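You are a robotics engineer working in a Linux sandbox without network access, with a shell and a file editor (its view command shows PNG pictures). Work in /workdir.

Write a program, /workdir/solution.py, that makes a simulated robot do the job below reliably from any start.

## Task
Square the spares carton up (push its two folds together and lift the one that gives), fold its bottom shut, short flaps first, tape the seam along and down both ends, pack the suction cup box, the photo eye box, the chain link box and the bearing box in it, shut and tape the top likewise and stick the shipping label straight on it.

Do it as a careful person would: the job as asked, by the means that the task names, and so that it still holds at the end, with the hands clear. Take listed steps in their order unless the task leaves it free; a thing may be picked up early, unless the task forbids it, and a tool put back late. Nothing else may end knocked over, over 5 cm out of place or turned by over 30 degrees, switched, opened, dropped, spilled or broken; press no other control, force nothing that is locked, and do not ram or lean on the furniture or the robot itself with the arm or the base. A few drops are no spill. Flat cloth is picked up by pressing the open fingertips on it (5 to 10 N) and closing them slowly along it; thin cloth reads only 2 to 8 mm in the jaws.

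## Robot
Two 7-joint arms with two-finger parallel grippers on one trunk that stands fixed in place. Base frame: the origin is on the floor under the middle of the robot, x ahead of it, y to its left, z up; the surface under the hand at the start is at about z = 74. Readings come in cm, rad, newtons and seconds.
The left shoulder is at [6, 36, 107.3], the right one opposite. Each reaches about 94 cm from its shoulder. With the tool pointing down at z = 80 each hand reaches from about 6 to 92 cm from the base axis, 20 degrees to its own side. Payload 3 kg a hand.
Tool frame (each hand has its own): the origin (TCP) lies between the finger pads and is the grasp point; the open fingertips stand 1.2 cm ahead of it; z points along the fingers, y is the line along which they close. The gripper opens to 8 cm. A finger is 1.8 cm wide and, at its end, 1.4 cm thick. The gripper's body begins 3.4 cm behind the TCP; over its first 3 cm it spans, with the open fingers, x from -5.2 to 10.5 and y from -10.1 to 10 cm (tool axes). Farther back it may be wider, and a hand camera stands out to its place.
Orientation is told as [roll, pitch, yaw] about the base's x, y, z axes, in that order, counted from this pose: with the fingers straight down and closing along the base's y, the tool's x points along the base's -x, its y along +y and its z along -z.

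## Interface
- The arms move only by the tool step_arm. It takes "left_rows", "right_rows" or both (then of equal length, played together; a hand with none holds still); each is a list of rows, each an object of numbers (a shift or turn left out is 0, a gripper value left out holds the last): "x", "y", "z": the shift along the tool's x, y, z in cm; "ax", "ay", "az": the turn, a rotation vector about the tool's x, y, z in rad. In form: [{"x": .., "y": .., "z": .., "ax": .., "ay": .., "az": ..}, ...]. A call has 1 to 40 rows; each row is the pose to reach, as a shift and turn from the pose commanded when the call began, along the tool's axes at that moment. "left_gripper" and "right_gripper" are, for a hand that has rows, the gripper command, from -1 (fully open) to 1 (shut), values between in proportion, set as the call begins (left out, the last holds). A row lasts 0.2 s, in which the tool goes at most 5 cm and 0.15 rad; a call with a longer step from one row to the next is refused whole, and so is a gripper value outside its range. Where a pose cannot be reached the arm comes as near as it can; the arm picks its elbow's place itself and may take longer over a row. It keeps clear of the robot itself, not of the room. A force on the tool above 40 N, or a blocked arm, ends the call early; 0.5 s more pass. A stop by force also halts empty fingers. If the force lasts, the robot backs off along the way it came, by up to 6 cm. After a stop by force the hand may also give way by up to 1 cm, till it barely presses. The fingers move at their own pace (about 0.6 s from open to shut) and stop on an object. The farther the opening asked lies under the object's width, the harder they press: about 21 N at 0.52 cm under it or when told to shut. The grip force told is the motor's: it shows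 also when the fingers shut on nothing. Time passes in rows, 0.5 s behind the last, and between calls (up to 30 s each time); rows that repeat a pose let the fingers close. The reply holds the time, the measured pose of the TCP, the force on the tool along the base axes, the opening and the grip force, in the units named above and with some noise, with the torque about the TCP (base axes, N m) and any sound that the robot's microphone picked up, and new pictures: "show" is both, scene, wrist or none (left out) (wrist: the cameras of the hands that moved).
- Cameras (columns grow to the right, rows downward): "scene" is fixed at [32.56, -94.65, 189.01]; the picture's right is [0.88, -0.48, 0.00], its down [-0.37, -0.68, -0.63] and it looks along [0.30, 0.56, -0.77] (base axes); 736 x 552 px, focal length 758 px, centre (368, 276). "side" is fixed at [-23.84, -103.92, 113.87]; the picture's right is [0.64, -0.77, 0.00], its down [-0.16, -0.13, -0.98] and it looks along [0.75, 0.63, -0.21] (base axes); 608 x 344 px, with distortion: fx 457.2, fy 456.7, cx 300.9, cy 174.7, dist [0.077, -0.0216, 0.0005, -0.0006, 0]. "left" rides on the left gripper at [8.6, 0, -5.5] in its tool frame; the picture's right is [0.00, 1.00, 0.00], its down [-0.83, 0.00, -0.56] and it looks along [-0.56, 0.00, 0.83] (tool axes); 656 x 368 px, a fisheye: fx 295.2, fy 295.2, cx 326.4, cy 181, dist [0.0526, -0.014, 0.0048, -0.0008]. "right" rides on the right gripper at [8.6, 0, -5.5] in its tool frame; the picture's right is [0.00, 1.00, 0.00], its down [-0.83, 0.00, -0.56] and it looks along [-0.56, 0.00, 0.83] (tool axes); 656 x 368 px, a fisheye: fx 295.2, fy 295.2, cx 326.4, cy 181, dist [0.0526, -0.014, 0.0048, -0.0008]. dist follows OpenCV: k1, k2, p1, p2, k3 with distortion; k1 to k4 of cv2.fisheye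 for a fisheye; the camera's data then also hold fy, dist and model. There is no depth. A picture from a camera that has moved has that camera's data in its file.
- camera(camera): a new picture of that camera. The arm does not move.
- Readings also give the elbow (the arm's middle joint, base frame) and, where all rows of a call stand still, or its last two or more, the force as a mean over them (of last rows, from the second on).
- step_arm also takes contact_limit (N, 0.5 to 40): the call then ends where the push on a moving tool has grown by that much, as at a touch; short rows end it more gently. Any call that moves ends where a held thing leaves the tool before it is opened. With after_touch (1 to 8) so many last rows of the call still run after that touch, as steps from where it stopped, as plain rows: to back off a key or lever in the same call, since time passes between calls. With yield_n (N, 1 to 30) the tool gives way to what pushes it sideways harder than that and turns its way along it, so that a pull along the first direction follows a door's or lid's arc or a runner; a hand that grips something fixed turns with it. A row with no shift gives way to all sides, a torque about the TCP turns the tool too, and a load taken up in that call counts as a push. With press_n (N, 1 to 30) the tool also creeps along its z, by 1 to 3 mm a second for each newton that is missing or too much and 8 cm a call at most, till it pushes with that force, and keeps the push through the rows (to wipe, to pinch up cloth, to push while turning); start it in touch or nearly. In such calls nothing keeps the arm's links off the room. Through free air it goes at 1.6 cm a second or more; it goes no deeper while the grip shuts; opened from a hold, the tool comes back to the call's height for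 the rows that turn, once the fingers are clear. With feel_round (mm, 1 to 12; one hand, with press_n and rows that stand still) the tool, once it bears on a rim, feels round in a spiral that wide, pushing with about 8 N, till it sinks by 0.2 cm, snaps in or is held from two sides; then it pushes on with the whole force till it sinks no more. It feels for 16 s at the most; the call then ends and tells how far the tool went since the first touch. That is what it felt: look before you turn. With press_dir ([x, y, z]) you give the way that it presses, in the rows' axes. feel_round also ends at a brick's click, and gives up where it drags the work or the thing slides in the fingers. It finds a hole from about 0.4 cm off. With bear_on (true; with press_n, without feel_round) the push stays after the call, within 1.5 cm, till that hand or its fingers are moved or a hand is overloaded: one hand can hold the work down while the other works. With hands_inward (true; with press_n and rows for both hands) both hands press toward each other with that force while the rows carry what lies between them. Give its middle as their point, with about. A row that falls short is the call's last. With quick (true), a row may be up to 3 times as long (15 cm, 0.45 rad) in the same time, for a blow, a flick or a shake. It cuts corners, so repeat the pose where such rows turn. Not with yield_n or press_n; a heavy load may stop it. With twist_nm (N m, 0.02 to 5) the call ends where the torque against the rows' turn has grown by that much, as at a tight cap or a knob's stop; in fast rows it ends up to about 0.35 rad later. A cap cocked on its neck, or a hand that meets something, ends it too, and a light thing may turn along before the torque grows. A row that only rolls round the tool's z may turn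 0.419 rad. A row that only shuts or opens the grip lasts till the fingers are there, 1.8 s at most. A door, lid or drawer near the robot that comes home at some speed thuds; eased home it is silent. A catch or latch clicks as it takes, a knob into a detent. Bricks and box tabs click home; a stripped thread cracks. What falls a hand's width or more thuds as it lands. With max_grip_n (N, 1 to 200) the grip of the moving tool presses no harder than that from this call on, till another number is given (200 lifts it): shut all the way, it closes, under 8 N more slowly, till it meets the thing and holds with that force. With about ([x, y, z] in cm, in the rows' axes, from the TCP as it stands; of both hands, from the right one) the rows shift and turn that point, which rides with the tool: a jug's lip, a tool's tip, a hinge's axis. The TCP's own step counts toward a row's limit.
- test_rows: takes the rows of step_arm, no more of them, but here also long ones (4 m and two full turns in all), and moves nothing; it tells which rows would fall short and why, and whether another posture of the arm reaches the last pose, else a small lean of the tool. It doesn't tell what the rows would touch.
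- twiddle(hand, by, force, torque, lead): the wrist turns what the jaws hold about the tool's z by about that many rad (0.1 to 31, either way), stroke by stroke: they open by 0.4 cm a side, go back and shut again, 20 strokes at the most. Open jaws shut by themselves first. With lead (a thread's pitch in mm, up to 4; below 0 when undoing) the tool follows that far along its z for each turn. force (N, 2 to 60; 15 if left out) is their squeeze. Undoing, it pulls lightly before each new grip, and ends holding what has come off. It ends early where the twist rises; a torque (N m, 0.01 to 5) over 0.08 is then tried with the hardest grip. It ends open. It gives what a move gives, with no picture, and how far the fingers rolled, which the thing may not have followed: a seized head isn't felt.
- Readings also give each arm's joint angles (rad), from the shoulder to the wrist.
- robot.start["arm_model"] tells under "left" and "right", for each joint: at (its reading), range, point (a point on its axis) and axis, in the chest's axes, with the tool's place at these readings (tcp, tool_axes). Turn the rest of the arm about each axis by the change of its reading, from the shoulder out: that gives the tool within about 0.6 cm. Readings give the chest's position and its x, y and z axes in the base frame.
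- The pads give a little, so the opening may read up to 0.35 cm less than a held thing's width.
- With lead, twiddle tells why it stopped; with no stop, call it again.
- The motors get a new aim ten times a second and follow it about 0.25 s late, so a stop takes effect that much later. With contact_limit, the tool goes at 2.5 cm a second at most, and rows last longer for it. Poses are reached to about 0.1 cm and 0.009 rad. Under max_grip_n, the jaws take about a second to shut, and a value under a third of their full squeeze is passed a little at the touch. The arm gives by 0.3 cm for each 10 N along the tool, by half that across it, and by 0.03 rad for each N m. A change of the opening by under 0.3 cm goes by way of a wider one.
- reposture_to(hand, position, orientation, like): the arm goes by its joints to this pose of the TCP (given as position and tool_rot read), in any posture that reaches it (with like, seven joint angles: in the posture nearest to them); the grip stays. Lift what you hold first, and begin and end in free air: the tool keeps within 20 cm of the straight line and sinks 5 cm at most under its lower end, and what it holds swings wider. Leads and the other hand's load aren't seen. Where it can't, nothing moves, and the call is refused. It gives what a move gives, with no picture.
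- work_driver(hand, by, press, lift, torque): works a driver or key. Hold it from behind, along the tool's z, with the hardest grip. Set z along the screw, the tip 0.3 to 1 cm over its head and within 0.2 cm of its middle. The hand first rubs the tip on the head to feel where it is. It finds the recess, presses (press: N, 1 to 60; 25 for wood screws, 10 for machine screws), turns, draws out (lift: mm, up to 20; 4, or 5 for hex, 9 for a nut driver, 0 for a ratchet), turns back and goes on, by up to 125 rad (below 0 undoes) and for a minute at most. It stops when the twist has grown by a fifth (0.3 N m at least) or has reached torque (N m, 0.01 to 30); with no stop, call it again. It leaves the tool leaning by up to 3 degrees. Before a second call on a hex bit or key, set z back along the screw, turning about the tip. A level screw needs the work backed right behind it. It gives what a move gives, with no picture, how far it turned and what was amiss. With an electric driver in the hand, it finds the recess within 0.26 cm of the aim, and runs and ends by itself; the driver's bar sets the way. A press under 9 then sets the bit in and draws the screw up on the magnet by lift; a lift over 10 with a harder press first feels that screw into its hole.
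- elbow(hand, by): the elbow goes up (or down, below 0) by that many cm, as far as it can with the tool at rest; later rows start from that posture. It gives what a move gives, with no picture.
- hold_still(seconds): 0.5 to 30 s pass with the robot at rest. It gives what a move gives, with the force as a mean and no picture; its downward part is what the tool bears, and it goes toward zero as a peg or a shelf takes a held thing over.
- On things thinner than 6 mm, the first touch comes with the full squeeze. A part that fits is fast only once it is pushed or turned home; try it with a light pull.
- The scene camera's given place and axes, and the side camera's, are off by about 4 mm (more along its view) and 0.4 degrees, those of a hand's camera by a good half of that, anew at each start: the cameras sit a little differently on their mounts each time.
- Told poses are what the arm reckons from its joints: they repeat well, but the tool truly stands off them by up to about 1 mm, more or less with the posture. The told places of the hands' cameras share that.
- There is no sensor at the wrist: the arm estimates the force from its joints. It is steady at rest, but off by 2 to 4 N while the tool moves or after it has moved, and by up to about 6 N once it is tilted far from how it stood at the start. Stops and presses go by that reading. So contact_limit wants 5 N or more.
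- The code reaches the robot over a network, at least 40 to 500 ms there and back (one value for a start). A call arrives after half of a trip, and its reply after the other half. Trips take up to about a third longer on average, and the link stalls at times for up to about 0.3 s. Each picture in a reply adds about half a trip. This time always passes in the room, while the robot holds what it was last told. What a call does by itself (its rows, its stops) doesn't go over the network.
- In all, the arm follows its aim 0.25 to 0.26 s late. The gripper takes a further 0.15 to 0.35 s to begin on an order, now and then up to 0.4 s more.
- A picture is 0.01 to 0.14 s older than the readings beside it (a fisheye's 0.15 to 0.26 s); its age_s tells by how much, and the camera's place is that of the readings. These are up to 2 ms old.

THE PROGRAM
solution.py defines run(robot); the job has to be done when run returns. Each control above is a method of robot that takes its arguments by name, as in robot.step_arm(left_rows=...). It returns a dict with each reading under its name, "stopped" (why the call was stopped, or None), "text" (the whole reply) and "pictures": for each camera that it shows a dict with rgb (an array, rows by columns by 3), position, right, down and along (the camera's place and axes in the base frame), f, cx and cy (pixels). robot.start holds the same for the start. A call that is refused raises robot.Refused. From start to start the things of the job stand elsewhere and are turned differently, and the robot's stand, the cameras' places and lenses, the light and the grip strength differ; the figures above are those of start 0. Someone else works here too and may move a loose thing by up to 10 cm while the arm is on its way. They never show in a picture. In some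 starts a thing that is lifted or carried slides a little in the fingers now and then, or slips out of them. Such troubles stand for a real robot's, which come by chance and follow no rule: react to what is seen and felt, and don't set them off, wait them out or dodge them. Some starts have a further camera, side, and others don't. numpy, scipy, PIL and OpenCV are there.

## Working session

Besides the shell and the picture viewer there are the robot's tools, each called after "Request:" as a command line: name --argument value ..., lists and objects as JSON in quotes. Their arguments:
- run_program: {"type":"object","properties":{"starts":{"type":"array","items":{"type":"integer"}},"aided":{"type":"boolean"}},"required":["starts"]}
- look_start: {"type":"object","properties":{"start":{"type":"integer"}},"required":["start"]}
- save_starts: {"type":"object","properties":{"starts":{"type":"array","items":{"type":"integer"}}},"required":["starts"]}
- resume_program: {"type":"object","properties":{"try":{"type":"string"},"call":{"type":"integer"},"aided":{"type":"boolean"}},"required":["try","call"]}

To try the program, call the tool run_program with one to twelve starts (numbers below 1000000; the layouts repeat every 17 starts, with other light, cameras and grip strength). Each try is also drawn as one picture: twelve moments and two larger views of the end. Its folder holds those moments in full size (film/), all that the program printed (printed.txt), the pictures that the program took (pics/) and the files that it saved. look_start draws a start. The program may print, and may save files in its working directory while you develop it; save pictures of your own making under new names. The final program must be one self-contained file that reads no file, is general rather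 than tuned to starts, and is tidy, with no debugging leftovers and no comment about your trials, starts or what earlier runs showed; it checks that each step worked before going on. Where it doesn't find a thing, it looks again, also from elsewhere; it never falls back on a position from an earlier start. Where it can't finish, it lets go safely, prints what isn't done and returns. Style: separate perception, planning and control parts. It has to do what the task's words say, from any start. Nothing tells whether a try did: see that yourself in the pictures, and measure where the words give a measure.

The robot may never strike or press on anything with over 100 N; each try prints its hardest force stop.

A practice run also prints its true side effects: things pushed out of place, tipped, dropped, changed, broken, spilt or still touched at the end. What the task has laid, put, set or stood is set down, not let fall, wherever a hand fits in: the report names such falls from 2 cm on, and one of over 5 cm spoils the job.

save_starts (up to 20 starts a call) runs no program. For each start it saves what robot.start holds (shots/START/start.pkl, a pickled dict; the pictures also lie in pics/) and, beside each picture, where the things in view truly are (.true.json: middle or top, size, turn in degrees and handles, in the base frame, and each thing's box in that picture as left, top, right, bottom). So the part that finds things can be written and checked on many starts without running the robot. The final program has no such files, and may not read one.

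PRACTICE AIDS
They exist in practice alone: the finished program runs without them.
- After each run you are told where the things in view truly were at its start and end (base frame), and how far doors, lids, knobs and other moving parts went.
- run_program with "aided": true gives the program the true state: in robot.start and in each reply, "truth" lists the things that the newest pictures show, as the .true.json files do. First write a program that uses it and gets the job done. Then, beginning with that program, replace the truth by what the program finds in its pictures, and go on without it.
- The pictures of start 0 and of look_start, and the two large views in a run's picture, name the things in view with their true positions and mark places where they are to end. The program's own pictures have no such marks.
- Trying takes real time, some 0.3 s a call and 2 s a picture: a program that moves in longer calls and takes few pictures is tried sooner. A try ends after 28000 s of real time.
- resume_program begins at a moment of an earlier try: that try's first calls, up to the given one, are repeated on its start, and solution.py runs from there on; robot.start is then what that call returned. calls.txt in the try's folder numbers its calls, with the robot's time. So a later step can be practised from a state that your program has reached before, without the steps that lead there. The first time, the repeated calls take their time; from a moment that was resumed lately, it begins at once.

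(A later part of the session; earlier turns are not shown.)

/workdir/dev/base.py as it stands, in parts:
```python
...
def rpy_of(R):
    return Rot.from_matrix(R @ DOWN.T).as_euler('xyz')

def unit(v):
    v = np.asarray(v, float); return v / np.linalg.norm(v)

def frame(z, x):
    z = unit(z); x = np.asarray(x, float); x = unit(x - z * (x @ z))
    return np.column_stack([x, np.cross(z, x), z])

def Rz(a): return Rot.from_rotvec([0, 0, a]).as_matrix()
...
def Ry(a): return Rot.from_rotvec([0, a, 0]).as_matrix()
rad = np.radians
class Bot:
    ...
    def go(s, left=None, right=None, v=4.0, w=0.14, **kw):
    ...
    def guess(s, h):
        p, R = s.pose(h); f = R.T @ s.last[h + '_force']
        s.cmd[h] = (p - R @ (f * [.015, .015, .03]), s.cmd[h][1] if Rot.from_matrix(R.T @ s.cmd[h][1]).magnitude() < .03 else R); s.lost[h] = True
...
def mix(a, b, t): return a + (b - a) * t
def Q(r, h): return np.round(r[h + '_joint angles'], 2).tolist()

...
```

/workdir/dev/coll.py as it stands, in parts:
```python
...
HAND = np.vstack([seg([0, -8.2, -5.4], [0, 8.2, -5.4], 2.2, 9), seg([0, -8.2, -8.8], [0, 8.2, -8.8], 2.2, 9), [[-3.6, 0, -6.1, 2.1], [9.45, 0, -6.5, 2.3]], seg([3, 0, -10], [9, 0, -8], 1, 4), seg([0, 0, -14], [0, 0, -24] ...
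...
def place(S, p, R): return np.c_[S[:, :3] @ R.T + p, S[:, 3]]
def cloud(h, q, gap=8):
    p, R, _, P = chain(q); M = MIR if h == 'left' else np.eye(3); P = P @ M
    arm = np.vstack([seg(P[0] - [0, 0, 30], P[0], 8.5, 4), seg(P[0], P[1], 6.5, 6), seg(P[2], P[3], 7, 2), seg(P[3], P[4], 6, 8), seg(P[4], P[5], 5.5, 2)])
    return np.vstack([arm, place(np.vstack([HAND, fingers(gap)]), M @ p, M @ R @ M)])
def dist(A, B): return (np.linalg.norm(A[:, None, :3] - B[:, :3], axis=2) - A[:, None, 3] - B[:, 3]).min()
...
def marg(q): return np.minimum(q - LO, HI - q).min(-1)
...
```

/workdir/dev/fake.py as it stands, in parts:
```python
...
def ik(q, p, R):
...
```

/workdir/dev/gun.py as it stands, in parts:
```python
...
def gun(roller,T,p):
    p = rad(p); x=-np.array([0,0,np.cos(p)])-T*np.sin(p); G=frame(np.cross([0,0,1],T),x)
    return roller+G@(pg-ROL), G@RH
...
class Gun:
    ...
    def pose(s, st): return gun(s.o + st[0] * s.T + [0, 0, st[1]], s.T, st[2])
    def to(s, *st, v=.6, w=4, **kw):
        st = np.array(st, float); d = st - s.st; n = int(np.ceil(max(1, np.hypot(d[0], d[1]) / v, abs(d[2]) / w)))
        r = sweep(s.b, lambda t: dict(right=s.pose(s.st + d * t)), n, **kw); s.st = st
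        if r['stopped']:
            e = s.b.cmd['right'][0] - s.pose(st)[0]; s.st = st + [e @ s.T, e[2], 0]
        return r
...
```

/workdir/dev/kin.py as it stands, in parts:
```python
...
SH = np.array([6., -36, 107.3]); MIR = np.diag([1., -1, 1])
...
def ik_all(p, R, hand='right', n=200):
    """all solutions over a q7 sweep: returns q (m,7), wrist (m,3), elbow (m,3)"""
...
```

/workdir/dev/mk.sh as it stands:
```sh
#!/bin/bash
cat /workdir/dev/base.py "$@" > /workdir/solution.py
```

View /workdir/runs/029_start11/film.png

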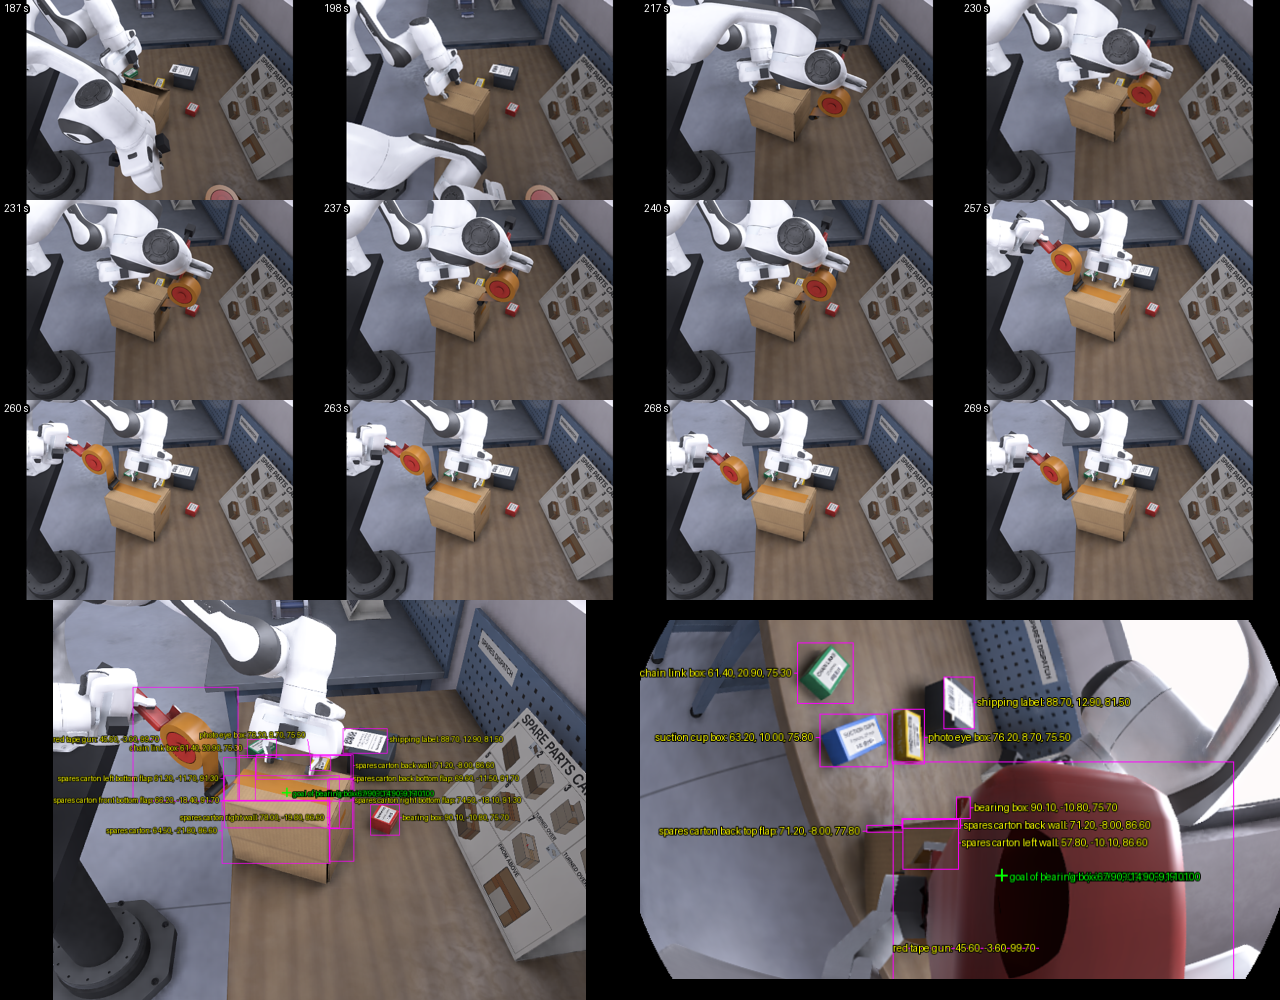

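```bash
cd /workdir/dev; cat > s_tape3.py <<'E'
from coll import *
import sys
ROL=np.array([14.15,-5.05,0])
def gframe(T,p): p=rad(p); return frame(np.cross([0,0,1],T),-np.array([0,0,np.cos(p)])-T*np.sin(p))
def swivel(W,E):
    u=W-SH; u/=np.linalg.norm(u,axis=1)[:,None]; e=E-SH; e-=u*(e*u).sum(1)[:,None]
    up=np.array([0,0,1.])-u*u[:,2:]; up/=np.linalg.norm(up,axis=1)[:,None]; out=np.cross(u,up)
    return np.degrees(np.arctan2((e*out).sum(1),(e*up).sum(1)))
def m(cx,cy,T,s,z,p,RH,pg,br):
    ms=[]
    for top in (91.85,84.7):
        G=gframe(T,p); c=np.array([cx,cy,top])+s*T+[0,0,z]-G@ROL
        q,W,E=ik_all(c+G@pg,G@RH,n=160)
        if not len(q): return 0
        sw=swivel(W,E); D=np.linalg.norm(W-SH,axis=1)
        low=(place(HAND,c+G@pg,G@RH)@[0,0,1,-1]).min()
        ok=(sw>-25)&(sw<70)&(D<70.3)&(D>30)&(q[:,4]*br>0)&(q[:,5]>0.15)&(np.abs(q[:,0])<2)&(W[:,2]>82)&(low>74.5)
        ms.append(marg(q[ok]).max() if ok.any() else 0)
    return min(ms)
for name,t,side,xg in (('V1',41,-1,-7.2),('V3',18,-1,-3.8),('H27',29,1,-3.8)):
  RH=frame([np.sin(rad(t)),0,-np.cos(rad(t))],[side,0,0]); pg=np.array([xg,-1.7,0])
  for br in (1,-1):
    print(name,br)
    for cy in (-40,-30,-20,-10,0):
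      line=[]
      for az in (range(120,200,10) if br==int(sys.argv[1]) else range(40,120,10)):
        T=Rz(rad(az))[:,0]; cx=66
        if m(cx,cy,T,0,1.2,10,RH,pg,br)<.2: line.append('%d:   -    '%az); continue
        a=[p for p in range(10,-91,-10) if m(cx,cy,T,-13,-5,p,RH,pg,br)>.2]
        e=[p for p in range(30,91,10) if m(cx,cy,T,12.4,-5,p,RH,pg,br)>.2 and m(cx,cy,T,12.4,0,p,RH,pg,br)>.2]
        line.append('%d:%4s,%3s'%(az,min(a) if a else '-',max(e) if e else '-'))
      print('%4d'%cy,' | '.join(line))
E
time python3 s_tape3.py 1
```

```text
V1 1
 -40 120: -20,  - | 130: -20, 30 | 140: -10, 30 | 150: -10,  - | 160:   0,  - | 170:   0,  - | 180:  10, 30 | 190:  10, 70
 -30 120:   -     | 130: -20,  - | 140: -20, 30 | 150: -10, 30 | 160: -10,  - | 170:   0,  - | 180:   0,  - | 190:  10, 30
 -20 120: -30,  - | 130: -20,  - | 140: -20,  - | 150: -20, 30 | 160: -10, 40 | 170:   0, 30 | 180:   0,  - | 190:  10, 30
 -10 120:   -     | 130:   -     | 140: -20,  - | 150: -10,  - | 160: -10, 30 | 170:   0, 40 | 180:   0, 40 | 190:  10, 30
   0 120:   -     | 130:   -     | 140: -10,  - | 150: -10,  - | 160: -10, 30 | 170:   0, 40 | 180:  10, 40 | 190:  10, 50
V1 -1
 -40 40: -30, 30 | 50: -40, 40 | 60: -30, 60 | 70: -20, 80 | 80: -40, 80 | 90: -30, 80 | 100: -20, 80 | 110: -10, 80
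 -30 40: -10,  - | 50: -30, 30 | 60: -40, 40 | 70: -30, 60 | 80: -30, 80 | 90: -40, 80 | 100: -30, 80 | 110: -20, 80
 -20 40: -10,  - | 50: -30,  - | 60: -30, 30 | 70: -40, 40 | 80: -30, 50 | 90: -30, 80 | 100: -40, 80 | 110: -30, 80
 -10 40: -20,  - | 50: -30,  - | 60: -30,  - | 70: -30,  - | 80: -40, 30 | 90: -30, 50 | 100: -20, 70 | 110: -40, 80
   0 40: -30,  - | 50: -40,  - | 60: -40,  - | 70: -30,  - | 80: -40,  - | 90: -40, 30 | 100: -30, 40 | 110: -40, 60
V3 1
 -40 120: -40,  - | 130: -40, 30 | 140: -30, 40 | 150: -20, 30 | 160: -10, 30 | 170:   0, 40 | 180:  10, 80 | 190:   -, 80
 -30 120: -50,  - | 130: -40,  - | 140: -40, 30 | 150: -20, 40 | 160: -10, 30 | 170: -10, 30 | 180:   0, 40 | 190:  10, 80
 -20 120: -60,  - | 130: -50,  - | 140: -40,  - | 150: -30, 30 | 160: -20, 50 | 170: -10, 30 | 180:   0, 40 | 190:  10, 50
 -10 120:   -     | 130: -50,  - | 140: -40,  - | 150: -30,  - | 160: -20, 40 | 170: -10, 70 | 180:   0, 60 | 190:  10, 50
   0 120:   -     | 130:   -     | 140: -40,  - | 150: -30,  - | 160: -20, 30 | 170: -10, 50 | 180:   0, 80 | 190:  10, 80
V3 -1
 -40 40: -20, 50 | 50: -10, 70 | 60:  10, 80 | 70:   -, 80 | 80:   -, 80 | 90:   -     | 100:   -     | 110:   -    
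 -30 40: -10, 40 | 50: -20, 50 | 60:   0, 70 | 70:  10, 80 | 80:   -, 80 | 90:   -, 80 | 100:   -     | 110:   -    
 -20 40: -10, 30 | 50: -20, 40 | 60: -20, 50 | 70:   0, 70 | 80:  10, 80 | 90:   -, 80 | 100:   -, 80 | 110:   -    
 -10 40: -30,  - | 50: -30,  - | 60: -40, 30 | 70: -20, 40 | 80:   0, 60 | 90:  10, 80 | 100:   -, 80 | 110:   -, 80
   0 40: -60,  - | 50: -50,  - | 60: -60,  - | 70: -50,  - | 80: -20, 30 | 90:   0, 50 | 100:  10, 70 | 110:   -, 80
H27 1
 -40 120: -50,  - | 130: -30, 30 | 140: -20, 30 | 150: -10, 30 | 160:   0, 30 | 170:   0, 30 | 180:  10, 50 | 190:  10, 80
 -30 120: -60,  - | 130: -50,  - | 140: -30, 30 | 150: -20, 30 | 160: -10, 30 | 170:   0, 30 | 180:   0, 30 | 190:  10, 50
 -20 120: -60,  - | 130: -60,  - | 140: -40,  - | 150: -30, 30 | 160: -20, 30 | 170: -10, 30 | 180:   0, 30 | 190:  10, 40
 -10 120: -60,  - | 130: -60,  - | 140: -50,  - | 150: -30,  - | 160: -20, 30 | 170: -10, 40 | 180:   0, 60 | 190:  10, 40
   0 120:   -     | 130: -60,  - | 140: -50,  - | 150: -30,  - | 160: -20, 30 | 170:   0, 40 | 180:   0, 50 | 190:  10, 80
H27 -1
 -40 40: -20, 40 | 50: -10, 60 | 60: -10, 80 | 70: -20, 80 | 80: -20, 80 | 90: -10, 80 | 100: -30, 80 | 110: -30, 80
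 -30 40: -20, 30 | 50: -20, 40 | 60: -10, 60 | 70: -10, 80 | 80: -20, 80 | 90: -20, 80 | 100: -10, 80 | 110: -30, 80
 -20 40:   -,  - | 50: -30, 30 | 60: -20, 40 | 70: -10, 60 | 80: -10, 80 | 90: -20, 80 | 100: -20, 80 | 110: -10, 80
 -10 40:   -,  - | 50: -30,  - | 60: -30,  - | 70: -20, 30 | 80: -10, 50 | 90: -20, 70 | 100: -30, 80 | 110: -10, 80
   0 40: -40,  - | 50: -40,  - | 60: -50,  - | 70: -30,  - | 80: -20, 30 | 90: -10, 40 | 100: -20, 60 | 110: -20, 80
real	0m16.164s
user	0m13.335s
sys	0m0.122s
```

```bash
cd /workdir/dev; cat > s_tape4.py <<'E'
exec(open('s_tape3.py').read().split('def m(')[0])
keys=[(-13,-5,-45),(-13,-5,-35),(-13,-5,-25),(-11,1.2,-35),(-6,1.2,-20),(0,1.2,0),(6,1.2,25),(11.5,1.2,50),(11.5,1.2,70),(12.4,-5.5,70),(12.4,-5.5,40)]
for name,t,side,xg in (('V1',41,-1,-7.2),):
  RH=frame([np.sin(rad(t)),0,-np.cos(rad(t))],[side,0,0]); pg=np.array([xg,-1.7,0])
  for cy,az in ((-20,100),(-20,90),(-30,90),(-30,75),(-20,75)):
   for top in (91.85,84.7):
    T=Rz(rad(az))[:,0]; print(cy,az,top)
    for s,z,p in keys:
        G=gframe(T,p); c=np.array([66,cy,top])+s*T+[0,0,z]-G@ROL
        q,W,E=ik_all(c+G@pg,G@RH,n=400); sw=swivel(W,E); D=np.linalg.norm(W-SH,axis=1)
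        ok=(sw>-25)&(sw<90)&(D<70.3)&(q[:,4]<0)&(q[:,5]>0.0)&(np.abs(q[:,0])<2)
        low=(place(HAND,c+G@pg,G@RH)@[0,0,1,-1]).min()
        if not ok.any(): print('   ',s,z,p,'none'); continue
        mg=marg(q)*ok; good=mg>min(.25,mg.max()-.02); i=np.where(good)[0][np.abs(sw[good]-20).argmin()]
        if top<90 or p in (-35,70): print('   ',s,z,p,'m%.2f sw%.0f..%.0f D%.0f low%.0f'%(mg.max(),sw[good].min(),sw[good].max(),D[i],low),q[i].round(1),W[i].round(0))
E
python3 s_tape4.py
```

```text
-20 100 91.85
    -13 -5 -35 m0.58 sw55..83 D48 low98 [-1.5  1.   1.4  2.2 -0.2  0.2 -3.4] [ 50. -54. 110.]
    -11 1.2 -35 m0.66 sw50..85 D47 low105 [-1.6  0.9  1.5  2.2 -0.1  0.2 -3.4] [ 50. -52. 116.]
    11.5 1.2 70 m1.14 sw-23..78 D60 low95 [ 0.4  0.7  0.7  1.6 -1.8  1.6 -2.3] [ 41.  13. 113.]
    12.4 -5.5 70 m1.02 sw-24..76 D61 low88 [ 0.5  0.8  0.6  1.6 -1.8  1.6 -2.2] [ 41.  14. 107.]
-20 100 84.7
    -13 -5 -45 m0.35 sw70..78 D50 low87 [-1.5  1.3  1.3  2.1 -0.4  0.2 -3.4] [ 51. -57.  99.]
    -13 -5 -35 m0.52 sw58..80 D48 low91 [-1.5  1.1  1.2  2.2 -0.4  0.1 -3.4] [ 50. -54. 102.]
    -13 -5 -25 m0.67 sw48..75 D47 low95 [-1.4  0.9  1.2  2.2 -0.7  0.  -3.1] [ 50. -52. 104.]
    -11 1.2 -35 m0.61 sw54..83 D47 low97 [-1.5  1.   1.4  2.2 -0.2  0.1 -3.4] [ 50. -52. 109.]
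    -6 1.2 -20 m0.78 sw38..82 D46 low103 [-1.4  0.7  1.3  2.2 -1.   0.  -2.5] [ 50. -47. 111.]
    0 1.2 0 m0.83 sw8..87 D47 low106 [-1.3  0.4  1.4  2.2 -1.6  0.2 -1.8] [ 51. -35. 119.]
    6 1.2 25 m0.91 sw-25..88 D49 low104 [-0.7  0.4  1.3  2.1 -1.6  0.8 -1.9] [ 47. -14. 121.]
    11.5 1.2 50 m1.21 sw-25..86 D56 low96 [ 0.1  0.6  0.9  1.8 -1.7  1.4 -2. ] [ 43.   5. 115.]
    11.5 1.2 70 m1.03 sw-25..77 D60 low88 [ 0.5  0.8  0.6  1.6 -1.8  1.6 -2.2] [ 41.  13. 107.]
    12.4 -5.5 70 m0.88 sw-22..76 D62 low81 [ 0.6  0.9  0.5  1.5 -1.8  1.6 -2.1] [ 41.  15. 100.]
    12.4 -5.5 40 m1.13 sw-24..85 D54 low93 [ 0.1  0.6  0.8  1.9 -1.7  1.2 -1.8] [ 45.   1. 112.]
-20 90 91.85
    -13 -5 -35 m0.67 sw52..75 D43 low98 [-1.7  0.9  1.3  2.3 -0.8  0.  -2.8] [ 45. -55. 107.]
    -11 1.2 -35 m0.74 sw43..80 D42 low105 [-1.8  0.7  1.6  2.4 -0.   0.  -3.3] [ 45. -49. 115.]
    11.5 1.2 70 m0.92 sw-25..77 D66 low95 [ 0.6  0.9  0.5  1.3 -1.6  1.7 -2.4] [ 46.  17. 112.]
    12.4 -5.5 70 m0.79 sw-24..76 D67 low88 [ 0.6  1.   0.6  1.2 -1.8  1.7 -2.3] [ 46.  18. 106.]
-20 90 84.7
    -13 -5 -45 m0.46 sw66..77 D45 low87 [-1.6  1.3  1.2  2.3 -0.8  0.  -2.9] [ 45. -57.  96.]
    -13 -5 -35 m0.59 sw58..80 D47 low91 [-1.6  1.1  1.2  2.2 -1.5  0.  -2.3] [ 46. -58.  99.]
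    -13 -5 -25 m0.69 sw46..82 D48 low95 [-1.5  0.9  1.2  2.2 -1.8  0.  -1.9] [ 49. -58. 105.]
    -11 1.2 -35 m0.66 sw53..81 D45 low97 [-1.6  1.   1.3  2.3 -1.2  0.  -2.4] [ 46. -56. 105.]
    -6 1.2 -20 m0.78 sw32..84 D46 low103 [-1.5  0.6  1.3  2.2 -1.8  0.  -1.6] [ 50. -49. 114.]
    0 1.2 0 m0.80 sw-4..88 D46 low106 [-1.3  0.4  1.5  2.2 -1.6  0.4 -1.7] [ 50. -32. 120.]
    6 1.2 25 m1.02 sw-24..90 D52 low104 [-0.1  0.2  0.7  2.  -1.4  0.8 -1.8] [ 49. -11. 121.]
    11.5 1.2 50 m1.14 sw-24..87 D62 low96 [ 0.4  0.6  0.5  1.6 -1.5  1.4 -2.1] [ 48.   9. 115.]
    11.5 1.2 70 m0.81 sw-23..77 D67 low88 [ 0.6  1.   0.4  1.2 -1.7  1.7 -2.3] [ 47.  17. 106.]
    12.4 -5.5 70 m0.66 sw-24..70 D68 low81 [ 0.7  1.1  0.4  1.1 -1.7  1.6 -2.2] [47. 18. 99.]
    12.4 -5.5 40 m1.17 sw-23..85 D59 low93 [ 0.6  0.6  0.2  1.7 -1.4  1.1 -1.9] [ 49.   5. 112.]
-30 90 91.85
    -13 -5 -35 m0.60 sw55..83 D46 low98 [-1.8  1.   1.4  2.2 -0.2  0.2 -3.4] [ 45. -60. 110.]
    -11 1.2 -35 m0.67 sw50..86 D46 low105 [-1.8  0.9  1.5  2.2 -0.1  0.2 -3.4] [ 45. -58. 116.]
    11.5 1.2 70 m1.17 sw-23..79 D60 low95 [ 0.4  0.6  0.5  1.7 -1.7  1.6 -2.2] [ 47.   7. 113.]
    12.4 -5.5 70 m1.04 sw-24..78 D60 low88 [ 0.5  0.7  0.4  1.6 -1.6  1.5 -2.2] [ 47.   8. 107.]
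-30 90 84.7
    -13 -5 -45 m0.36 sw69..79 D49 low87 [-1.7  1.3  1.3  2.1 -0.4  0.2 -3.4] [ 45. -64.  99.]
    -13 -5 -35 m0.54 sw58..79 D46 low91 [-1.7  1.1  1.3  2.2 -0.4  0.1 -3.4] [ 45. -60. 102.]
    -13 -5 -25 m0.67 sw49..72 D46 low95 [-1.7  0.9  1.2  2.2 -0.9  0.  -2.9] [ 45. -60. 103.]
    -11 1.2 -35 m0.63 sw53..83 D45 low97 [-1.8  1.   1.4  2.3 -0.2  0.1 -3.4] [ 45. -58. 109.]
    -6 1.2 -20 m0.78 sw39..82 D44 low103 [-1.7  0.7  1.3  2.3 -1.2  0.  -2.4] [ 46. -55. 111.]
    0 1.2 0 m0.77 sw11..86 D45 low106 [-1.6  0.4  1.5  2.3 -1.6  0.2 -1.8] [ 49. -42. 119.]
    6 1.2 25 m0.86 sw-24..89 D47 low104 [-1.   0.4  1.5  2.2 -1.7  0.9 -1.8] [ 49. -21. 121.]
    11.5 1.2 50 m1.17 sw-23..87 D55 low96 [ 0.1  0.5  0.7  1.9 -1.6  1.3 -2. ] [ 48.  -1. 115.]
    11.5 1.2 70 m1.06 sw-25..78 D60 low88 [ 0.5  0.7  0.5  1.7 -1.7  1.6 -2.1] [ 47.   7. 107.]
    12.4 -5.5 70 m0.91 sw-22..75 D61 low81 [ 0.4  0.9  0.6  1.6 -1.8  1.6 -2.1] [ 48.   8. 100.]
    12.4 -5.5 40 m1.09 sw-24..85 D53 low93 [-0.   0.5  0.8  2.  -1.7  1.2 -1.8] [ 49.  -5. 112.]
-30 75 91.85
    -13 -5 -35 m0.67 sw52..81 D43 low98 [-2.   0.9  1.4  2.4 -1.5  0.  -2.1] [ 38. -64. 107.]
    -11 1.2 -35 m0.65 sw46..79 D40 low105 [ 1.1 -0.8 -1.6  2.4 -1.1  0.  -2.4] [ 38. -60. 112.]
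    11.5 1.2 70 m0.82 sw-25..78 D68 low95 [ 0.4  1.   0.7  1.1 -1.8  1.9 -2.4] [ 56.  10. 112.]
    12.4 -5.5 70 m0.68 sw-25..75 D69 low88 [ 0.5  1.1  0.6  1.  -1.8  1.8 -2.4] [ 57.  11. 106.]
-30 75 84.7
    -13 -5 -45 m0.42 sw68..78 D45 low87 [-1.9  1.3  1.2  2.3 -1.7  0.  -2.2] [ 37. -66.  94.]
    -13 -5 -35 m0.61 sw56..80 D46 low91 [-1.9  1.1  1.2  2.2 -2.1  0.  -1.6] [ 40. -67. 101.]
    -13 -5 -25 m0.74 sw41..83 D47 low95 [-1.8  0.8  1.3  2.2 -2.4  0.  -1.1] [ 43. -64. 109.]
    -11 1.2 -35 m0.67 sw52..82 D44 low97 [-1.9  0.9  1.3  2.3 -1.8  0.  -1.8] [ 39. -64. 107.]
    -6 1.2 -20 m0.71 sw26..86 D45 low103 [-1.8  0.4  1.5  2.3 -2.1  0.  -1.2] [ 45. -55. 117.]
    0 1.2 0 m0.74 sw-12..87 D44 low106 [-1.7  0.3  1.7  2.3 -1.6  0.4 -1.6] [ 48. -38. 121.]
    6 1.2 25 m1.04 sw-25..90 D52 low104 [-0.6  0.4  1.1  2.  -1.5  1.1 -1.8] [ 52. -17. 121.]
    11.5 1.2 50 m1.08 sw-25..87 D63 low96 [ 0.2  0.7  0.6  1.5 -1.5  1.5 -2.1] [ 56.   2. 115.]
    11.5 1.2 70 m0.72 sw-24..76 D69 low88 [ 0.4  1.1  0.6  1.1 -1.8  1.8 -2.3] [ 57.  11. 105.]
    12.4 -5.5 70 m0.54 sw-22..64 D70 low81 [ 0.5  1.2  0.5  0.9 -1.8  1.8 -2.3] [57. 11. 99.]
    12.4 -5.5 40 m1.13 sw-24..85 D61 low93 [ 0.3  0.6  0.4  1.6 -1.4  1.3 -1.9] [ 56.  -2. 112.]
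-20 75 91.85
    -13 -5 -35 m0.66 sw43..84 D44 low98 [-1.9  0.8  1.5  2.3 -2.5  0.  -0.9] [ 43. -59. 113.]
    -11 1.2 -35 m0.63 sw40..84 D42 low105 [-2.   0.7  1.6  2.4 -1.9  0.  -1.4] [ 41. -56. 116.]
    11.5 1.2 70 none
    12.4 -5.5 70 none
-20 75 84.7
    -13 -5 -45 m0.40 sw66..80 D45 low87 [-1.8  1.2  1.3  2.3 -2.6  0.1 -1.1] [ 41. -63.  99.]
    -13 -5 -35 m0.50 sw54..82 D44 low91 [-1.8  1.   1.3  2.3 -2.6  0.2 -0.9] [ 43. -59. 106.]
    -13 -5 -25 m0.59 sw37..84 D43 low95 [-1.7  0.6  1.4  2.3 -2.6  0.2 -0.7] [ 45. -54. 112.]
    -11 1.2 -35 m0.64 sw42..85 D44 low97 [-1.8  0.7  1.5  2.3 -2.6  0.  -0.7] [ 45. -57. 114.]
    -6 1.2 -20 m0.70 sw12..85 D43 low103 [-1.8  0.3  1.6  2.3 -2.1  0.1 -0.9] [ 47. -45. 119.]
    0 1.2 0 m0.78 sw-25..87 D45 low106 [-1.4  0.3  1.6  2.3 -1.5  0.6 -1.5] [ 48. -28. 122.]
    6 1.2 25 m1.24 sw-25..88 D57 low104 [-0.2  0.5  0.9  1.8 -1.5  1.2 -1.8] [ 52.  -7. 122.]
    11.5 1.2 50 m0.81 sw-22..85 D69 low96 [ 0.6  1.   0.4  1.  -1.4  1.6 -2.2] [ 55.  12. 114.]
    11.5 1.2 70 none
    12.4 -5.5 70 none
    12.4 -5.5 40 m0.92 sw-24..83 D66 low93 [ 0.5  0.8  0.3  1.3 -1.4  1.4 -1.9] [ 55.   8. 112.]
```

```bash
cd /workdir; sed -n '/^def ends/,$p' runs/027_start11/solution.py; sed -n '62,86p' runs/027_start11/calls.txt | cut -c1-220
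```

```text
def ends(c, a, gap, up=0, tilt=16):
    C = Rz(a); out = {}
    for h, k in (('left', 1), ('right', -1)):
        R = Rx(rad(-k * tilt)) @ frame([0, 0, -1], [0, k, 0])
        out[h] = (c + C @ (np.array([0, k * (11.35 + gap), 3 + up]) - R @ [-.9, 0, 1.2]), C @ R)
    return out
def run(robot):
    b = Bot(robot); c = np.array([64.95, -14.45, 86.6]); A = rad(59)
    b.guess('left')
    b.go(left=(b.cmd['left'][0] + [0, 0, 10], b.cmd['left'][1]), v=1.5)
    b.go(**ends(c, A, 1.5, 8)); b.go(**ends(c, A, 1.5, 0), v=2); r = b.go(**ends(c, A, -.25, 0), v=.4); print(F(r))
    c1 = np.array([68, -16, 86.6]); A1 = rad(15)
    r = sweep(b, lambda t: ends(mix(c, c1, t) + [0, 0, min(.6, 6 * t, 6 - 6 * t)], mix(A, A1, t), -.25), 14); print(F(r))
    b.go(**ends(c1, A1, 2, 0), v=.5); r = b.go(**ends(c1, A1, 3, 16), v=2)
    r = look(b); print(state(r)); c, A, _ = tube(r); C = Rz(A); print(c)
    RL = C @ Rx(rad(-20)) @ frame([0, 0, -1], [0, 1, 0]); hold = lambda up: (c + C @ [0, 3, 5.25 + 1.45 + up], RL)
    b.go(right=(np.array([70, -50, 100.]), Ry(rad(-25)) @ DOWN))
    b.go(left=hold(8)); b.go(left=hold(-.9), v=.6)
    G = Rz(rad(4)); cg = np.array([86.3, -56.2, 76.9]); T = C @ [0, 1, 0]
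    b.go(right=(cg + G @ pg + [0, 0, 8], G @ RG), right_gripper=-.3)
    b.go(right=(cg + G @ pg, G @ RG), v=1.5); b.hold('right', 4, right_gripper=1)
    b.go(right=(cg + G @ pg + [0, 0, 22], G @ RG), v=2)
    g = Gun(b, T, [-18, -4.5, -55]); g.o = c + [0, 0, 5.25]; b.go(right=g.pose(g.st), v=2, w=.1)
    def rep(tag='', cam='scene'): r = g.rep(tag, cam); print('   ', r['clock'], r['left_force'], state(r)[:30])
    rep('air')
    g.to(-12.4, -4.5, -55, v=.3); rep('touch')
    g.to(-12, -4.5, -55, v=.3); rep()
    g.to(-12, -.5, -55, v=.3); rep()
    g.to(-12, .6, -45, v=.3); g.to(-11.2, .9, -30, v=.3); g.to(-9, .9, -10, v=.3); rep(); robot.camera(camera='side')
    g.to(-5, .9, 0, v=.4); rep(); robot.camera(camera='left'); robot.camera(camera='side')
62 183.6 s step_arm
63 186.8 s step_arm
64 190.2 s step_arm
65 192.3 s step_arm
66 196.8 s step_arm
67 198.4 s step_arm
68 200.0 s step_arm
69 203.4 s step_arm
70 205.0 s step_arm
71 207.5 s step_arm
72 207.6 s camera
73 211.1 s step_arm
74 213.2 s step_arm
75 216.8 s step_arm
76 219.2 s step_arm
77 221.7 s step_arm
78 223.5 s step_arm
79 226.3 s step_arm
80 232.3 s step_arm
81 233.3 s step_arm
82 233.4 s camera
83 237.8 s step_arm
84 238.8 s step_arm
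85 238.9 s camera
86 239.9 s step_arm
```

```bash
cd /workdir; cat > dev/e.py <<'E'
def sw(r, h='right'):
    k = 1 if h == 'right' else -1; q = r[h + '_joint angles']; S = np.array([6, -36., 107.3])
    R = Rz(q[0]) @ Ry(q[1]); p3 = S + R @ [0, 0, 31.6]; R = R @ Rz(q[2]); e = p3 + R @ [8.25, 0, 0]; R = R @ Ry(q[3]); w = e + R @ [-8.25, 0, 38.4]
    u = unit(w - S); up = unit(np.array([0, 0, 1.]) - u * u[2])
    return f"sw{np.degrees(np.arctan2((e - S) @ np.cross(u, up), (e - S) @ up)):.0f} W{w.round(0)} {Q(r, h)}"
def run(robot):
    b = Bot(robot); c = np.array([68.6, -15.9, 86.6]); A = rad(15); C = Rz(A); T = C @ [0, 1, 0]
    b.guess('left'); print(sw(b.last))
    b.go(left=(b.cmd['left'][0] + [0, 0, 10], b.cmd['left'][1]), v=2); b.go(left=(np.array([50, 50, 110.]), b.cmd['left'][1]))
    g = Gun(b, T, [-18, -4.5, -55]); g.o = c + [0, 0, 5.25]
    r = g.to(-18, 8, -40, v=2, w=6); print(sw(r))
    p, R = g.pose(g.st)
    r = robot.reposture_to(hand='right', position=p.tolist(), orientation=rpy_of(R).tolist(), like=[-1.5, 1.0, 1.5, 2.2, -.2, .2, -3.3]); print(r['text'][:300]); b.last = r; print(sw(r)); b.cmd['right'] = b.pose('right')
    for st in ((-18, -4.5, -40), (-18, 8, -40), (-11, 8, -35), (-6, 8, -20), (0, 8, 0), (6, 8, 25), (11, 8, 50), (15, 8, 70), (15, -6, 70), (15, -6, 40), (15, 10, 40)):
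        r = g.to(*st, v=.6); print(st, sw(r))
E
bash dev/mk.sh dev/gun.py dev/e.py
```

```text
(no output)
```

Request:
resume_program --try "027_start11" --call 81 --aided true

```text
start 11: the program ran to its end; ended at 282 s after 15 calls; force stops 0; side effects: spares gun is still touched; picture: runs/032_start11/film.png
truly, at the start (base frame, cm): spares carton middle [65.8, -13.3, 74.2], turned -81.0 degrees; suction cup box middle [63.2, 10.0, 75.8], turned 8.0 degrees; spares carton inside top [61.4, -14.0, 81.8], turned -81.0 degrees; photo eye box middle [76.2, 8.7, 75.5], turned 68.0 degrees; chain link box middle [61.4, 20.9, 75.3], turned 42.0 degrees; bearing box middle [90.1, -10.8, 75.7], turned 54.0 degrees; shipping label middle [88.7, 12.9, 81.5], turned -115.0 degrees; spares carton back bottom flap middle [59.4, -29.5, 75.1], turned to 0.0 degrees (shut 90.0, open 0.0); spares carton right bottom flap middle [60.3, -32.9, 74.4], turned to -0.0 degrees (shut 90.0, open 0.0); spares carton back wall middle [68.1, -28.1, 75.1], turned to 178.0 degrees (shut 90.0, open 0.0); spares carton right wall middle [68.7, -31.5, 74.4], turned to 2.0 degrees (shut 90.0, open 0.0); spares carton front bottom flap middle [57.0, -14.6, 74.2], turned to 0.0 degrees (shut 90.0, open 0.0); spares carton back top flap middle [76.9, -26.7, 75.1], turned to 0.0 degrees (shut 90.0, open 0.0); spares carton right top flap middle [77.1, -30.2, 74.4], turned to -0.0 degrees (shut 90.0, open 0.0); spares carton left bottom flap middle [56.9, -11.1, 74.8], turned to 0.0 degrees (shut 90.0, open 0.0); spares carton left wall middle [65.2, -9.8, 74.8], turned to 2.0 degrees (shut 90.0, open 0.0)
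truly, at the end (base frame, cm): spares carton middle [61.2, -17.8, 86.6], turned -75.0 degrees; suction cup box middle [63.2, 10.0, 75.8], turned 8.0 degrees; spares carton inside top [68.6, -15.9, 91.1], turned -75.0 degrees; photo eye box middle [76.2, 8.7, 75.5], turned 68.0 degrees; chain link box middle [61.4, 20.9, 75.3], turned 42.0 degrees; bearing box middle [90.1, -10.8, 75.7], turned 54.0 degrees; shipping label middle [88.7, 12.9, 81.5], turned -115.0 degrees; red tape gun middle [63.5, 3.6, 116.3], turned -74.0 degrees; spares carton left bottom flap middle [66.7, -8.7, 91.5], turned to 87.1 degrees (shut 90.0, open 0.0); spares carton left wall middle [65.7, -5.1, 86.6], turned to 89.9 degrees (shut 90.0, open 0.0); spares carton front bottom flap middle [64.1, -17.1, 94.1], turned to 52.2 degrees (shut 90.0, open 0.0); spares carton back bottom flap middle [73.1, -14.7, 94.1], turned to 52.2 degrees (shut 90.0, open 0.0); spares carton back wall middle [76.0, -13.9, 86.6], turned to 90.1 degrees (shut 90.0, open 0.0); spares carton right bottom flap middle [70.5, -23.0, 91.5], turned to 87.1 degrees (shut 90.0, open 0.0)
truly, parts that move: spares carton back bottom flap turns from 90 (shut) to 0 (open) degrees: 0 at the start, 0 to 89.8 on the way, 52.2 at the end; spares carton right bottom flap turns from 90 (shut) to 0 (open) degrees: -0 at the start, -0 to 89.7 on the way, 87.1 at the end; spares carton back wall turns from 90 (shut) to 0 (open) degrees: 178 at the start, 90.1 to 178 on the way, 90.1 at the end; spares carton right wall turns from 90 (shut) to 0 (open) degrees: 2 at the start, 2 to 89.9 on the way, 89.9 at the end; spares carton front bottom flap turns from 90 (shut) to 0 (open) degrees: 0 at the start, 0 to 90 on the way, 52.2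 at the end; spares carton back top flap turns from 90 (shut) to 0 (open) degrees: 0 at the start, 0 to 0.6 on the way, 0.6 at the end; spares carton right top flap turns from 90 (shut) to 0 (open) degrees: -0 at the start, -0 to 0.6 on the way, 0.6 at the end; spares carton left bottom flap turns from 90 (shut) to 0 (open) degrees: 0 at the start, 0 to 89.7 on the way, 87.1 at the end
sw85 W[ 59. -63. 102.] [-1.38, 1.55, 1.44, 1.67, -0.48, 0.62, -3.3]
sw73 W[ 58. -59. 119.] [-1.4, 1.22, 1.58, 1.74, -0.54, 0.64, -3.12]
clock: 242.7
left_position: [50.14, 49.92, 109.89]
left_tool_rot: [-0.004, -0.345, -1.307]
left_force: [1.1, 1.5, -0.6]
left_moment: [-0.25, -0.02, 0.06]
left_finger_gap: 7.98
left_grasp_force: 0.1
left_joint angles: [-0.211, -0.25, -0.204, 2.278, 0.314, 1.182, -1.847]
left_elbow: [5.72, 37.6, 139.9
sw73 W[ 58. -59. 119.] [-1.4, 1.22, 1.58, 1.73, -0.55, 0.64, -3.12]
(-18, -4.5, -40) sw75 W[ 58. -58. 107.] [-1.39, 1.35, 1.43, 1.81, -0.62, 0.5, -3.2]
(-18, 8, -40) sw74 W[ 58. -59. 119.] [-1.4, 1.23, 1.58, 1.73, -0.55, 0.65, -3.11]
(-11, 8, -35) sw66 W[ 56. -52. 120.] [-1.42, 1.09, 1.59, 1.92, -0.62, 0.49, -2.97]
(-6, 8, -20) sw47 W[ 54. -42. 125.] [-1.42, 0.77, 1.62, 2.02, -0.71, 0.38, -2.8]
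(0, 8, 0) sw21 W[ 51. -29. 129.] [-1.42, 0.34, 1.73, 2.06, -0.83, 0.36, -2.56]
(6, 8, 25) sw-5 W[ 47. -11. 131.] [-1.36, -0.08, 1.87, 1.95, -0.9, 0.54, -2.42]
(11, 8, 50) sw-28 W[ 42.   6. 126.] [-1.4, -0.52, 2.04, 1.73, -0.82, 0.76, -2.49]
(15, 8, 70) sw-39 W[ 38.  17. 118.] [-1.46, -0.83, 2.15, 1.48, -0.81, 0.98, -2.59]
(15, -6, 70) sw-43 W[ 39.  18. 105.] [-1.51, -1.03, 2.23, 1.48, -0.78, 0.91, -2.41]
(15, -6, 40) sw-31 W[ 43.   5. 116.] [-1.49, -0.63, 2.13, 1.83, -0.79, 0.55, -2.23]
(15, 10, 40) sw-22 W[ 42.   5. 130.] [-1.44, -0.42, 2.1, 1.67, -0.74, 0.78, -2.5]
```

```bash
cd /workdir/dev; cat > t3.py <<'E'
from coll import *
import fake
exec(open('gun.py').read())
c = np.array([68.6, -15.9, 91.85]); T=Rz(rad(15))[:,1]
real=[[-1.39, 1.35, 1.43, 1.81, -0.62, 0.5, -3.2],[-1.4, 1.23, 1.58, 1.73, -0.55, 0.65, -3.11],[-1.42, 1.09, 1.59, 1.92, -0.62, 0.49, -2.97],[-1.42, 0.77, 1.62, 2.02, -0.71, 0.38, -2.8],[-1.42, 0.34, 1.73, 2.06, -0.83, 0.36, -2.56],[-1.36, -0.08, 1.87, 1.95, -0.9, 0.54, -2.42],[-1.4, -0.52, 2.04, 1.73, -0.82, 0.76, -2.49],[-1.46, -0.83, 2.15, 1.48, -0.81, 0.98, -2.59],[-1.51, -1.03, 2.23, 1.48, -0.78, 0.91, -2.41],[-1.49, -0.63, 2.13, 1.83, -0.79, 0.55, -2.23],[-1.44, -0.42, 2.1, 1.67, -0.74, 0.78, -2.5]]
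q=np.array([-1.4, 1.22, 1.58, 1.73, -0.55, 0.64, -3.12]); s0=np.array([-18,8,-40.])
for st,qr in zip(((-18, -4.5, -40), (-18, 8, -40), (-11, 8, -35), (-6, 8, -20), (0, 8, 0), (6, 8, 25), (11, 8, 50), (15, 8, 70), (15, -6, 70), (15, -6, 40), (15, 10, 40)),real):
    for t in np.linspace(0,1,15):
        s=mix(s0,np.array(st),t); q,e=fake.ik(q,*gun(c+s[0]*T+[0,0,s[1]],T,s[2]))
    s0=np.array(st); print(st,(q-qr).round(2))
E
python3 t3.py
```

```text
(-18, -4.5, -40) [ 0.   -0.03 -0.02  0.    0.04 -0.02 -0.03]
(-18, 8, -40) [-0.01 -0.03 -0.01  0.01  0.05 -0.02 -0.03]
(-11, 8, -35) [-0.   -0.04 -0.02  0.    0.06 -0.02 -0.04]
(-6, 8, -20) [ 0.   -0.04 -0.01  0.01  0.05 -0.03 -0.03]
(0, 8, 0) [-0.02 -0.05  0.01  0.01  0.08 -0.04 -0.05]
(6, 8, 25) [-0.09  0.    0.09 -0.   -0.02  0.    0.02]
(11, 8, 50) [-0.04  0.02  0.05 -0.   -0.05  0.02  0.03]
(15, 8, 70) [-0.02  0.01  0.05 -0.01 -0.03  0.02  0.01]
(15, -6, 70) [-0.02  0.01  0.04 -0.   -0.04  0.02  0.02]
(15, -6, 40) [-0.02  0.01  0.03 -0.01 -0.03  0.01  0.02]
(15, 10, 40) [-0.03  0.01  0.04  0.   -0.03  0.01  0.01]
```

```bash
cd /workdir; cd dev; cat > s_tape5.py <<'E'
exec(open('s_tape3.py').read().split('def m(')[0])
RH=frame([np.sin(rad(41)),0,-np.cos(rad(41))],[-1,0,0]); pg=np.array([-7.2,-1.7,0])
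def right(o,T,s,z,p,sw0):
    G=gframe(T,p); c=o+s*T+[0,0,z]-G@ROL
    q,W,E=ik_all(c+G@pg,G@RH,n=400); sw=swivel(W,E); ok=(q[:,4]<0)&(q[:,5]>0)&(marg(q)>.3)&(np.linalg.norm(W-SH,axis=1)<70.3)
    if not ok.any(): return None
    i=np.where(ok)[0][np.abs(sw[ok]-sw0).argmin()]
    return np.vstack([cloud('right',q[i],2.2),place(GUN,c,G)])
for cy in (-14,-22,-30):
  for az in (95,105,115):
    C=Rz(rad(az-90)); T=C[:,1]; res=[]
    tops=(91.85,84.7); RS=[]
    for top in tops:
        o=np.array([67,cy,top]); A=[right(o,T,*k,40) for k in ((11,1.2,70),(12.4,-5.5,75),(12.4,-5.5,40))]
        RS.append(None if any(a is None for a in A) else np.vstack(A))
    if any(r is None for r in RS): print(cy,az,'x'); continue
    for s in (-6,-2,2):
      for lean_az in (60,90,120):
        for lean in (10,25,40):
          for cam in (0,90,-90):
            R=C@Rz(rad(90+lean_az))@Ry(rad(lean))@frame([0,0,-1],Rz(rad(cam))@[-1,0,0]); d=[]
            for top,A in zip(tops,RS):
                p=np.array([67,cy,top+1.2])+s*T
                q,W,E=ik_all(p,R,'left',n=60)
                if not len(q): d.append((-99,0,0)); break
                sw=swivel(W@MIR,E@MIR); ok=(marg(q)>.3)&(np.linalg.norm(W@MIR-SH,axis=1)<70)&(sw>-40)&(sw<40)&(q[:,1]>0)&(q[:,5]>0)
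                d.append(max([(dist(cloud('left',x),A),w,marg(x)) for x,w in zip(q[ok],sw[ok])] or [(-99,0,0)]))
            res.append((min(d),s,lean_az,lean,cam))
    res.sort(reverse=True); print(cy,az,*['[d%.1f sw%.0f s%d az%d l%d c%d]'%(r[0][0],r[0][1],*r[1:]) for r in res[:4]])
E
time python3 s_tape5.py
```

```text
-14 95 x
-14 105 [d-4.8 sw30 s2 az60 l10 c0] [d-4.9 sw36 s2 az90 l10 c90] [d-5.0 sw37 s2 az60 l10 c90] [d-5.2 sw30 s2 az120 l10 c90]
-14 115 [d-3.7 sw14 s2 az120 l10 c-90] [d-4.1 sw11 s2 az120 l10 c0] [d-4.2 sw10 s2 az90 l10 c90] [d-4.2 sw12 s2 az90 l10 c0]
-22 95 [d-5.0 sw-38 s-2 az60 l40 c-90] [d-5.2 sw-38 s2 az60 l40 c-90] [d-5.6 sw-35 s-2 az60 l40 c90] [d-5.7 sw-40 s-2 az90 l40 c0]
-22 105 [d-6.2 sw-39 s2 az60 l40 c90] [d-6.3 sw-35 s-2 az60 l40 c90] [d-6.5 sw-38 s2 az60 l40 c0] [d-6.5 sw-34 s-2 az60 l40 c0]
-22 115 [d-5.8 sw23 s2 az60 l25 c90] [d-5.8 sw26 s2 az60 l25 c0] [d-6.4 sw19 s2 az60 l40 c-90] [d-6.6 sw14 s2 az60 l40 c0]
-30 95 [d-4.6 sw-35 s2 az60 l40 c0] [d-5.7 sw-33 s2 az60 l40 c90] [d-99.0 sw0 s2 az120 l40 c90] [d-99.0 sw0 s2 az120 l40 c0]
-30 105 [d-99.0 sw0 s2 az120 l40 c90] [d-99.0 sw0 s2 az120 l40 c0] [d-99.0 sw0 s2 az120 l40 c-90] [d-99.0 sw0 s2 az120 l25 c90]
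-30 115 [d-99.0 sw0 s2 az120 l40 c90] [d-99.0 sw0 s2 az120 l40 c0] [d-99.0 sw0 s2 az120 l40 c-90] [d-99.0 sw0 s2 az120 l25 c90]
real	0m1.888s
user	0m2.030s
sys	0m0.048s
```

```bash
cd /workdir/dev; python3 - <<'E'
s=open('s_tape5.py').read()
s=s.replace("for cy in (-14,-22,-30):\n  for az in (95,105,115):","for cy,RSW in ((-6,60),(-6,90),(-14,30),(-14,60),(-14,90),(-22,60),(-22,90)):\n  for az in (95,105,115,125):")
s=s.replace("[right(o,T,*k,40) for k in ((11,1.2,70),(12.4,-5.5,75),(12.4,-5.5,40))]","[right(o,T,*k,RSW) for k in ((11,1.2,75),(12.4,-5.5,75))]")
s=s.replace("print(cy,az,","print(cy,RSW,az,").replace("res[:4]","res[:3]")
open('s_tape5.py','w').write(s)
E
time python3 s_tape5.py
```

```text
-6 60 95 x
-6 60 105 x
-6 60 115 [d4.3 sw28 s2 az120 l10 c-90] [d4.2 sw18 s2 az120 l10 c90] [d4.2 sw28 s2 az90 l10 c-90]
-6 60 125 [d4.9 sw5 s2 az120 l10 c-90] [d4.5 sw14 s2 az90 l25 c-90] [d4.3 sw24 s-2 az90 l10 c-90]
-6 90 95 x
-6 90 105 x
-6 90 115 [d4.9 sw28 s2 az120 l10 c-90] [d4.2 sw18 s2 az120 l10 c90] [d4.2 sw28 s2 az90 l10 c-90]
-6 90 125 [d4.9 sw23 s-2 az90 l25 c-90] [d4.9 sw5 s2 az120 l10 c-90] [d4.8 sw28 s2 az120 l25 c90]
-14 30 95 x
-14 30 105 [d0.6 sw26 s2 az60 l10 c0] [d0.3 sw28 s2 az60 l10 c90] [d0.2 sw33 s2 az60 l25 c0]
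-14 30 115 [d1.9 sw23 s2 az60 l10 c90] [d1.7 sw15 s2 az60 l10 c0] [d1.3 sw29 s2 az90 l10 c-90]
-14 30 125 [d3.2 sw18 s2 az90 l25 c-90] [d3.0 sw18 s2 az90 l10 c-90] [d2.2 sw14 s-2 az60 l25 c90]
-14 60 95 x
-14 60 105 [d1.2 sw26 s2 az60 l10 c0] [d1.1 sw28 s2 az60 l10 c90] [d0.7 sw33 s2 az60 l25 c0]
-14 60 115 [d2.6 sw29 s2 az90 l10 c-90] [d1.9 sw26 s2 az90 l10 c0] [d1.9 sw24 s-2 az60 l25 c90]
-14 60 125 [d4.0 sw13 s2 az90 l10 c-90] [d3.2 sw18 s2 az90 l25 c-90] [d2.5 sw4 s-2 az60 l25 c0]
-14 90 95 x
-14 90 105 [d1.9 sw28 s2 az60 l10 c90] [d1.7 sw30 s2 az60 l10 c0] [d1.3 sw23 s2 az90 l10 c0]
-14 90 115 [d2.6 sw29 s2 az90 l10 c-90] [d2.3 sw24 s-2 az60 l25 c90] [d1.9 sw26 s2 az90 l10 c0]
-14 90 125 [d4.0 sw13 s2 az90 l10 c-90] [d3.2 sw18 s2 az90 l25 c-90] [d2.6 sw9 s-2 az60 l25 c0]
-22 60 95 [d-5.5 sw27 s2 az60 l25 c0] [d-5.5 sw25 s2 az60 l40 c0] [d-5.7 sw25 s2 az60 l25 c90]
-22 60 105 [d-2.5 sw25 s2 az60 l25 c0] [d-2.8 sw23 s2 az60 l40 c90] [d-2.9 sw22 s2 az60 l25 c90]
-22 60 115 [d-0.4 sw11 s2 az60 l25 c0] [d-0.5 sw15 s2 az60 l40 c0] [d-0.5 sw23 s2 az60 l25 c90]
-22 60 125 [d0.3 sw-11 s2 az60 l25 c0] [d-0.0 sw-2 s2 az60 l25 c90] [d-0.4 sw-5 s2 az60 l40 c0]
-22 90 95 [d-4.2 sw27 s2 az60 l25 c0] [d-4.3 sw25 s2 az60 l25 c90] [d-4.6 sw25 s2 az60 l40 c0]
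-22 90 105 [d-1.5 sw25 s2 az60 l25 c0] [d-1.8 sw22 s2 az60 l25 c90] [d-2.1 sw23 s2 az60 l40 c90]
-22 90 115 [d0.4 sw11 s2 az60 l25 c0] [d0.0 sw9 s2 az60 l25 c90] [d-1.1 sw10 s2 az60 l40 c90]
-22 90 125 [d0.5 sw-11 s2 az60 l25 c0] [d0.4 sw-13 s2 az60 l25 c90] [d-0.2 sw-7 s2 az60 l40 c90]
real	0m9.152s
user	0m9.270s
sys	0m0.049s
```

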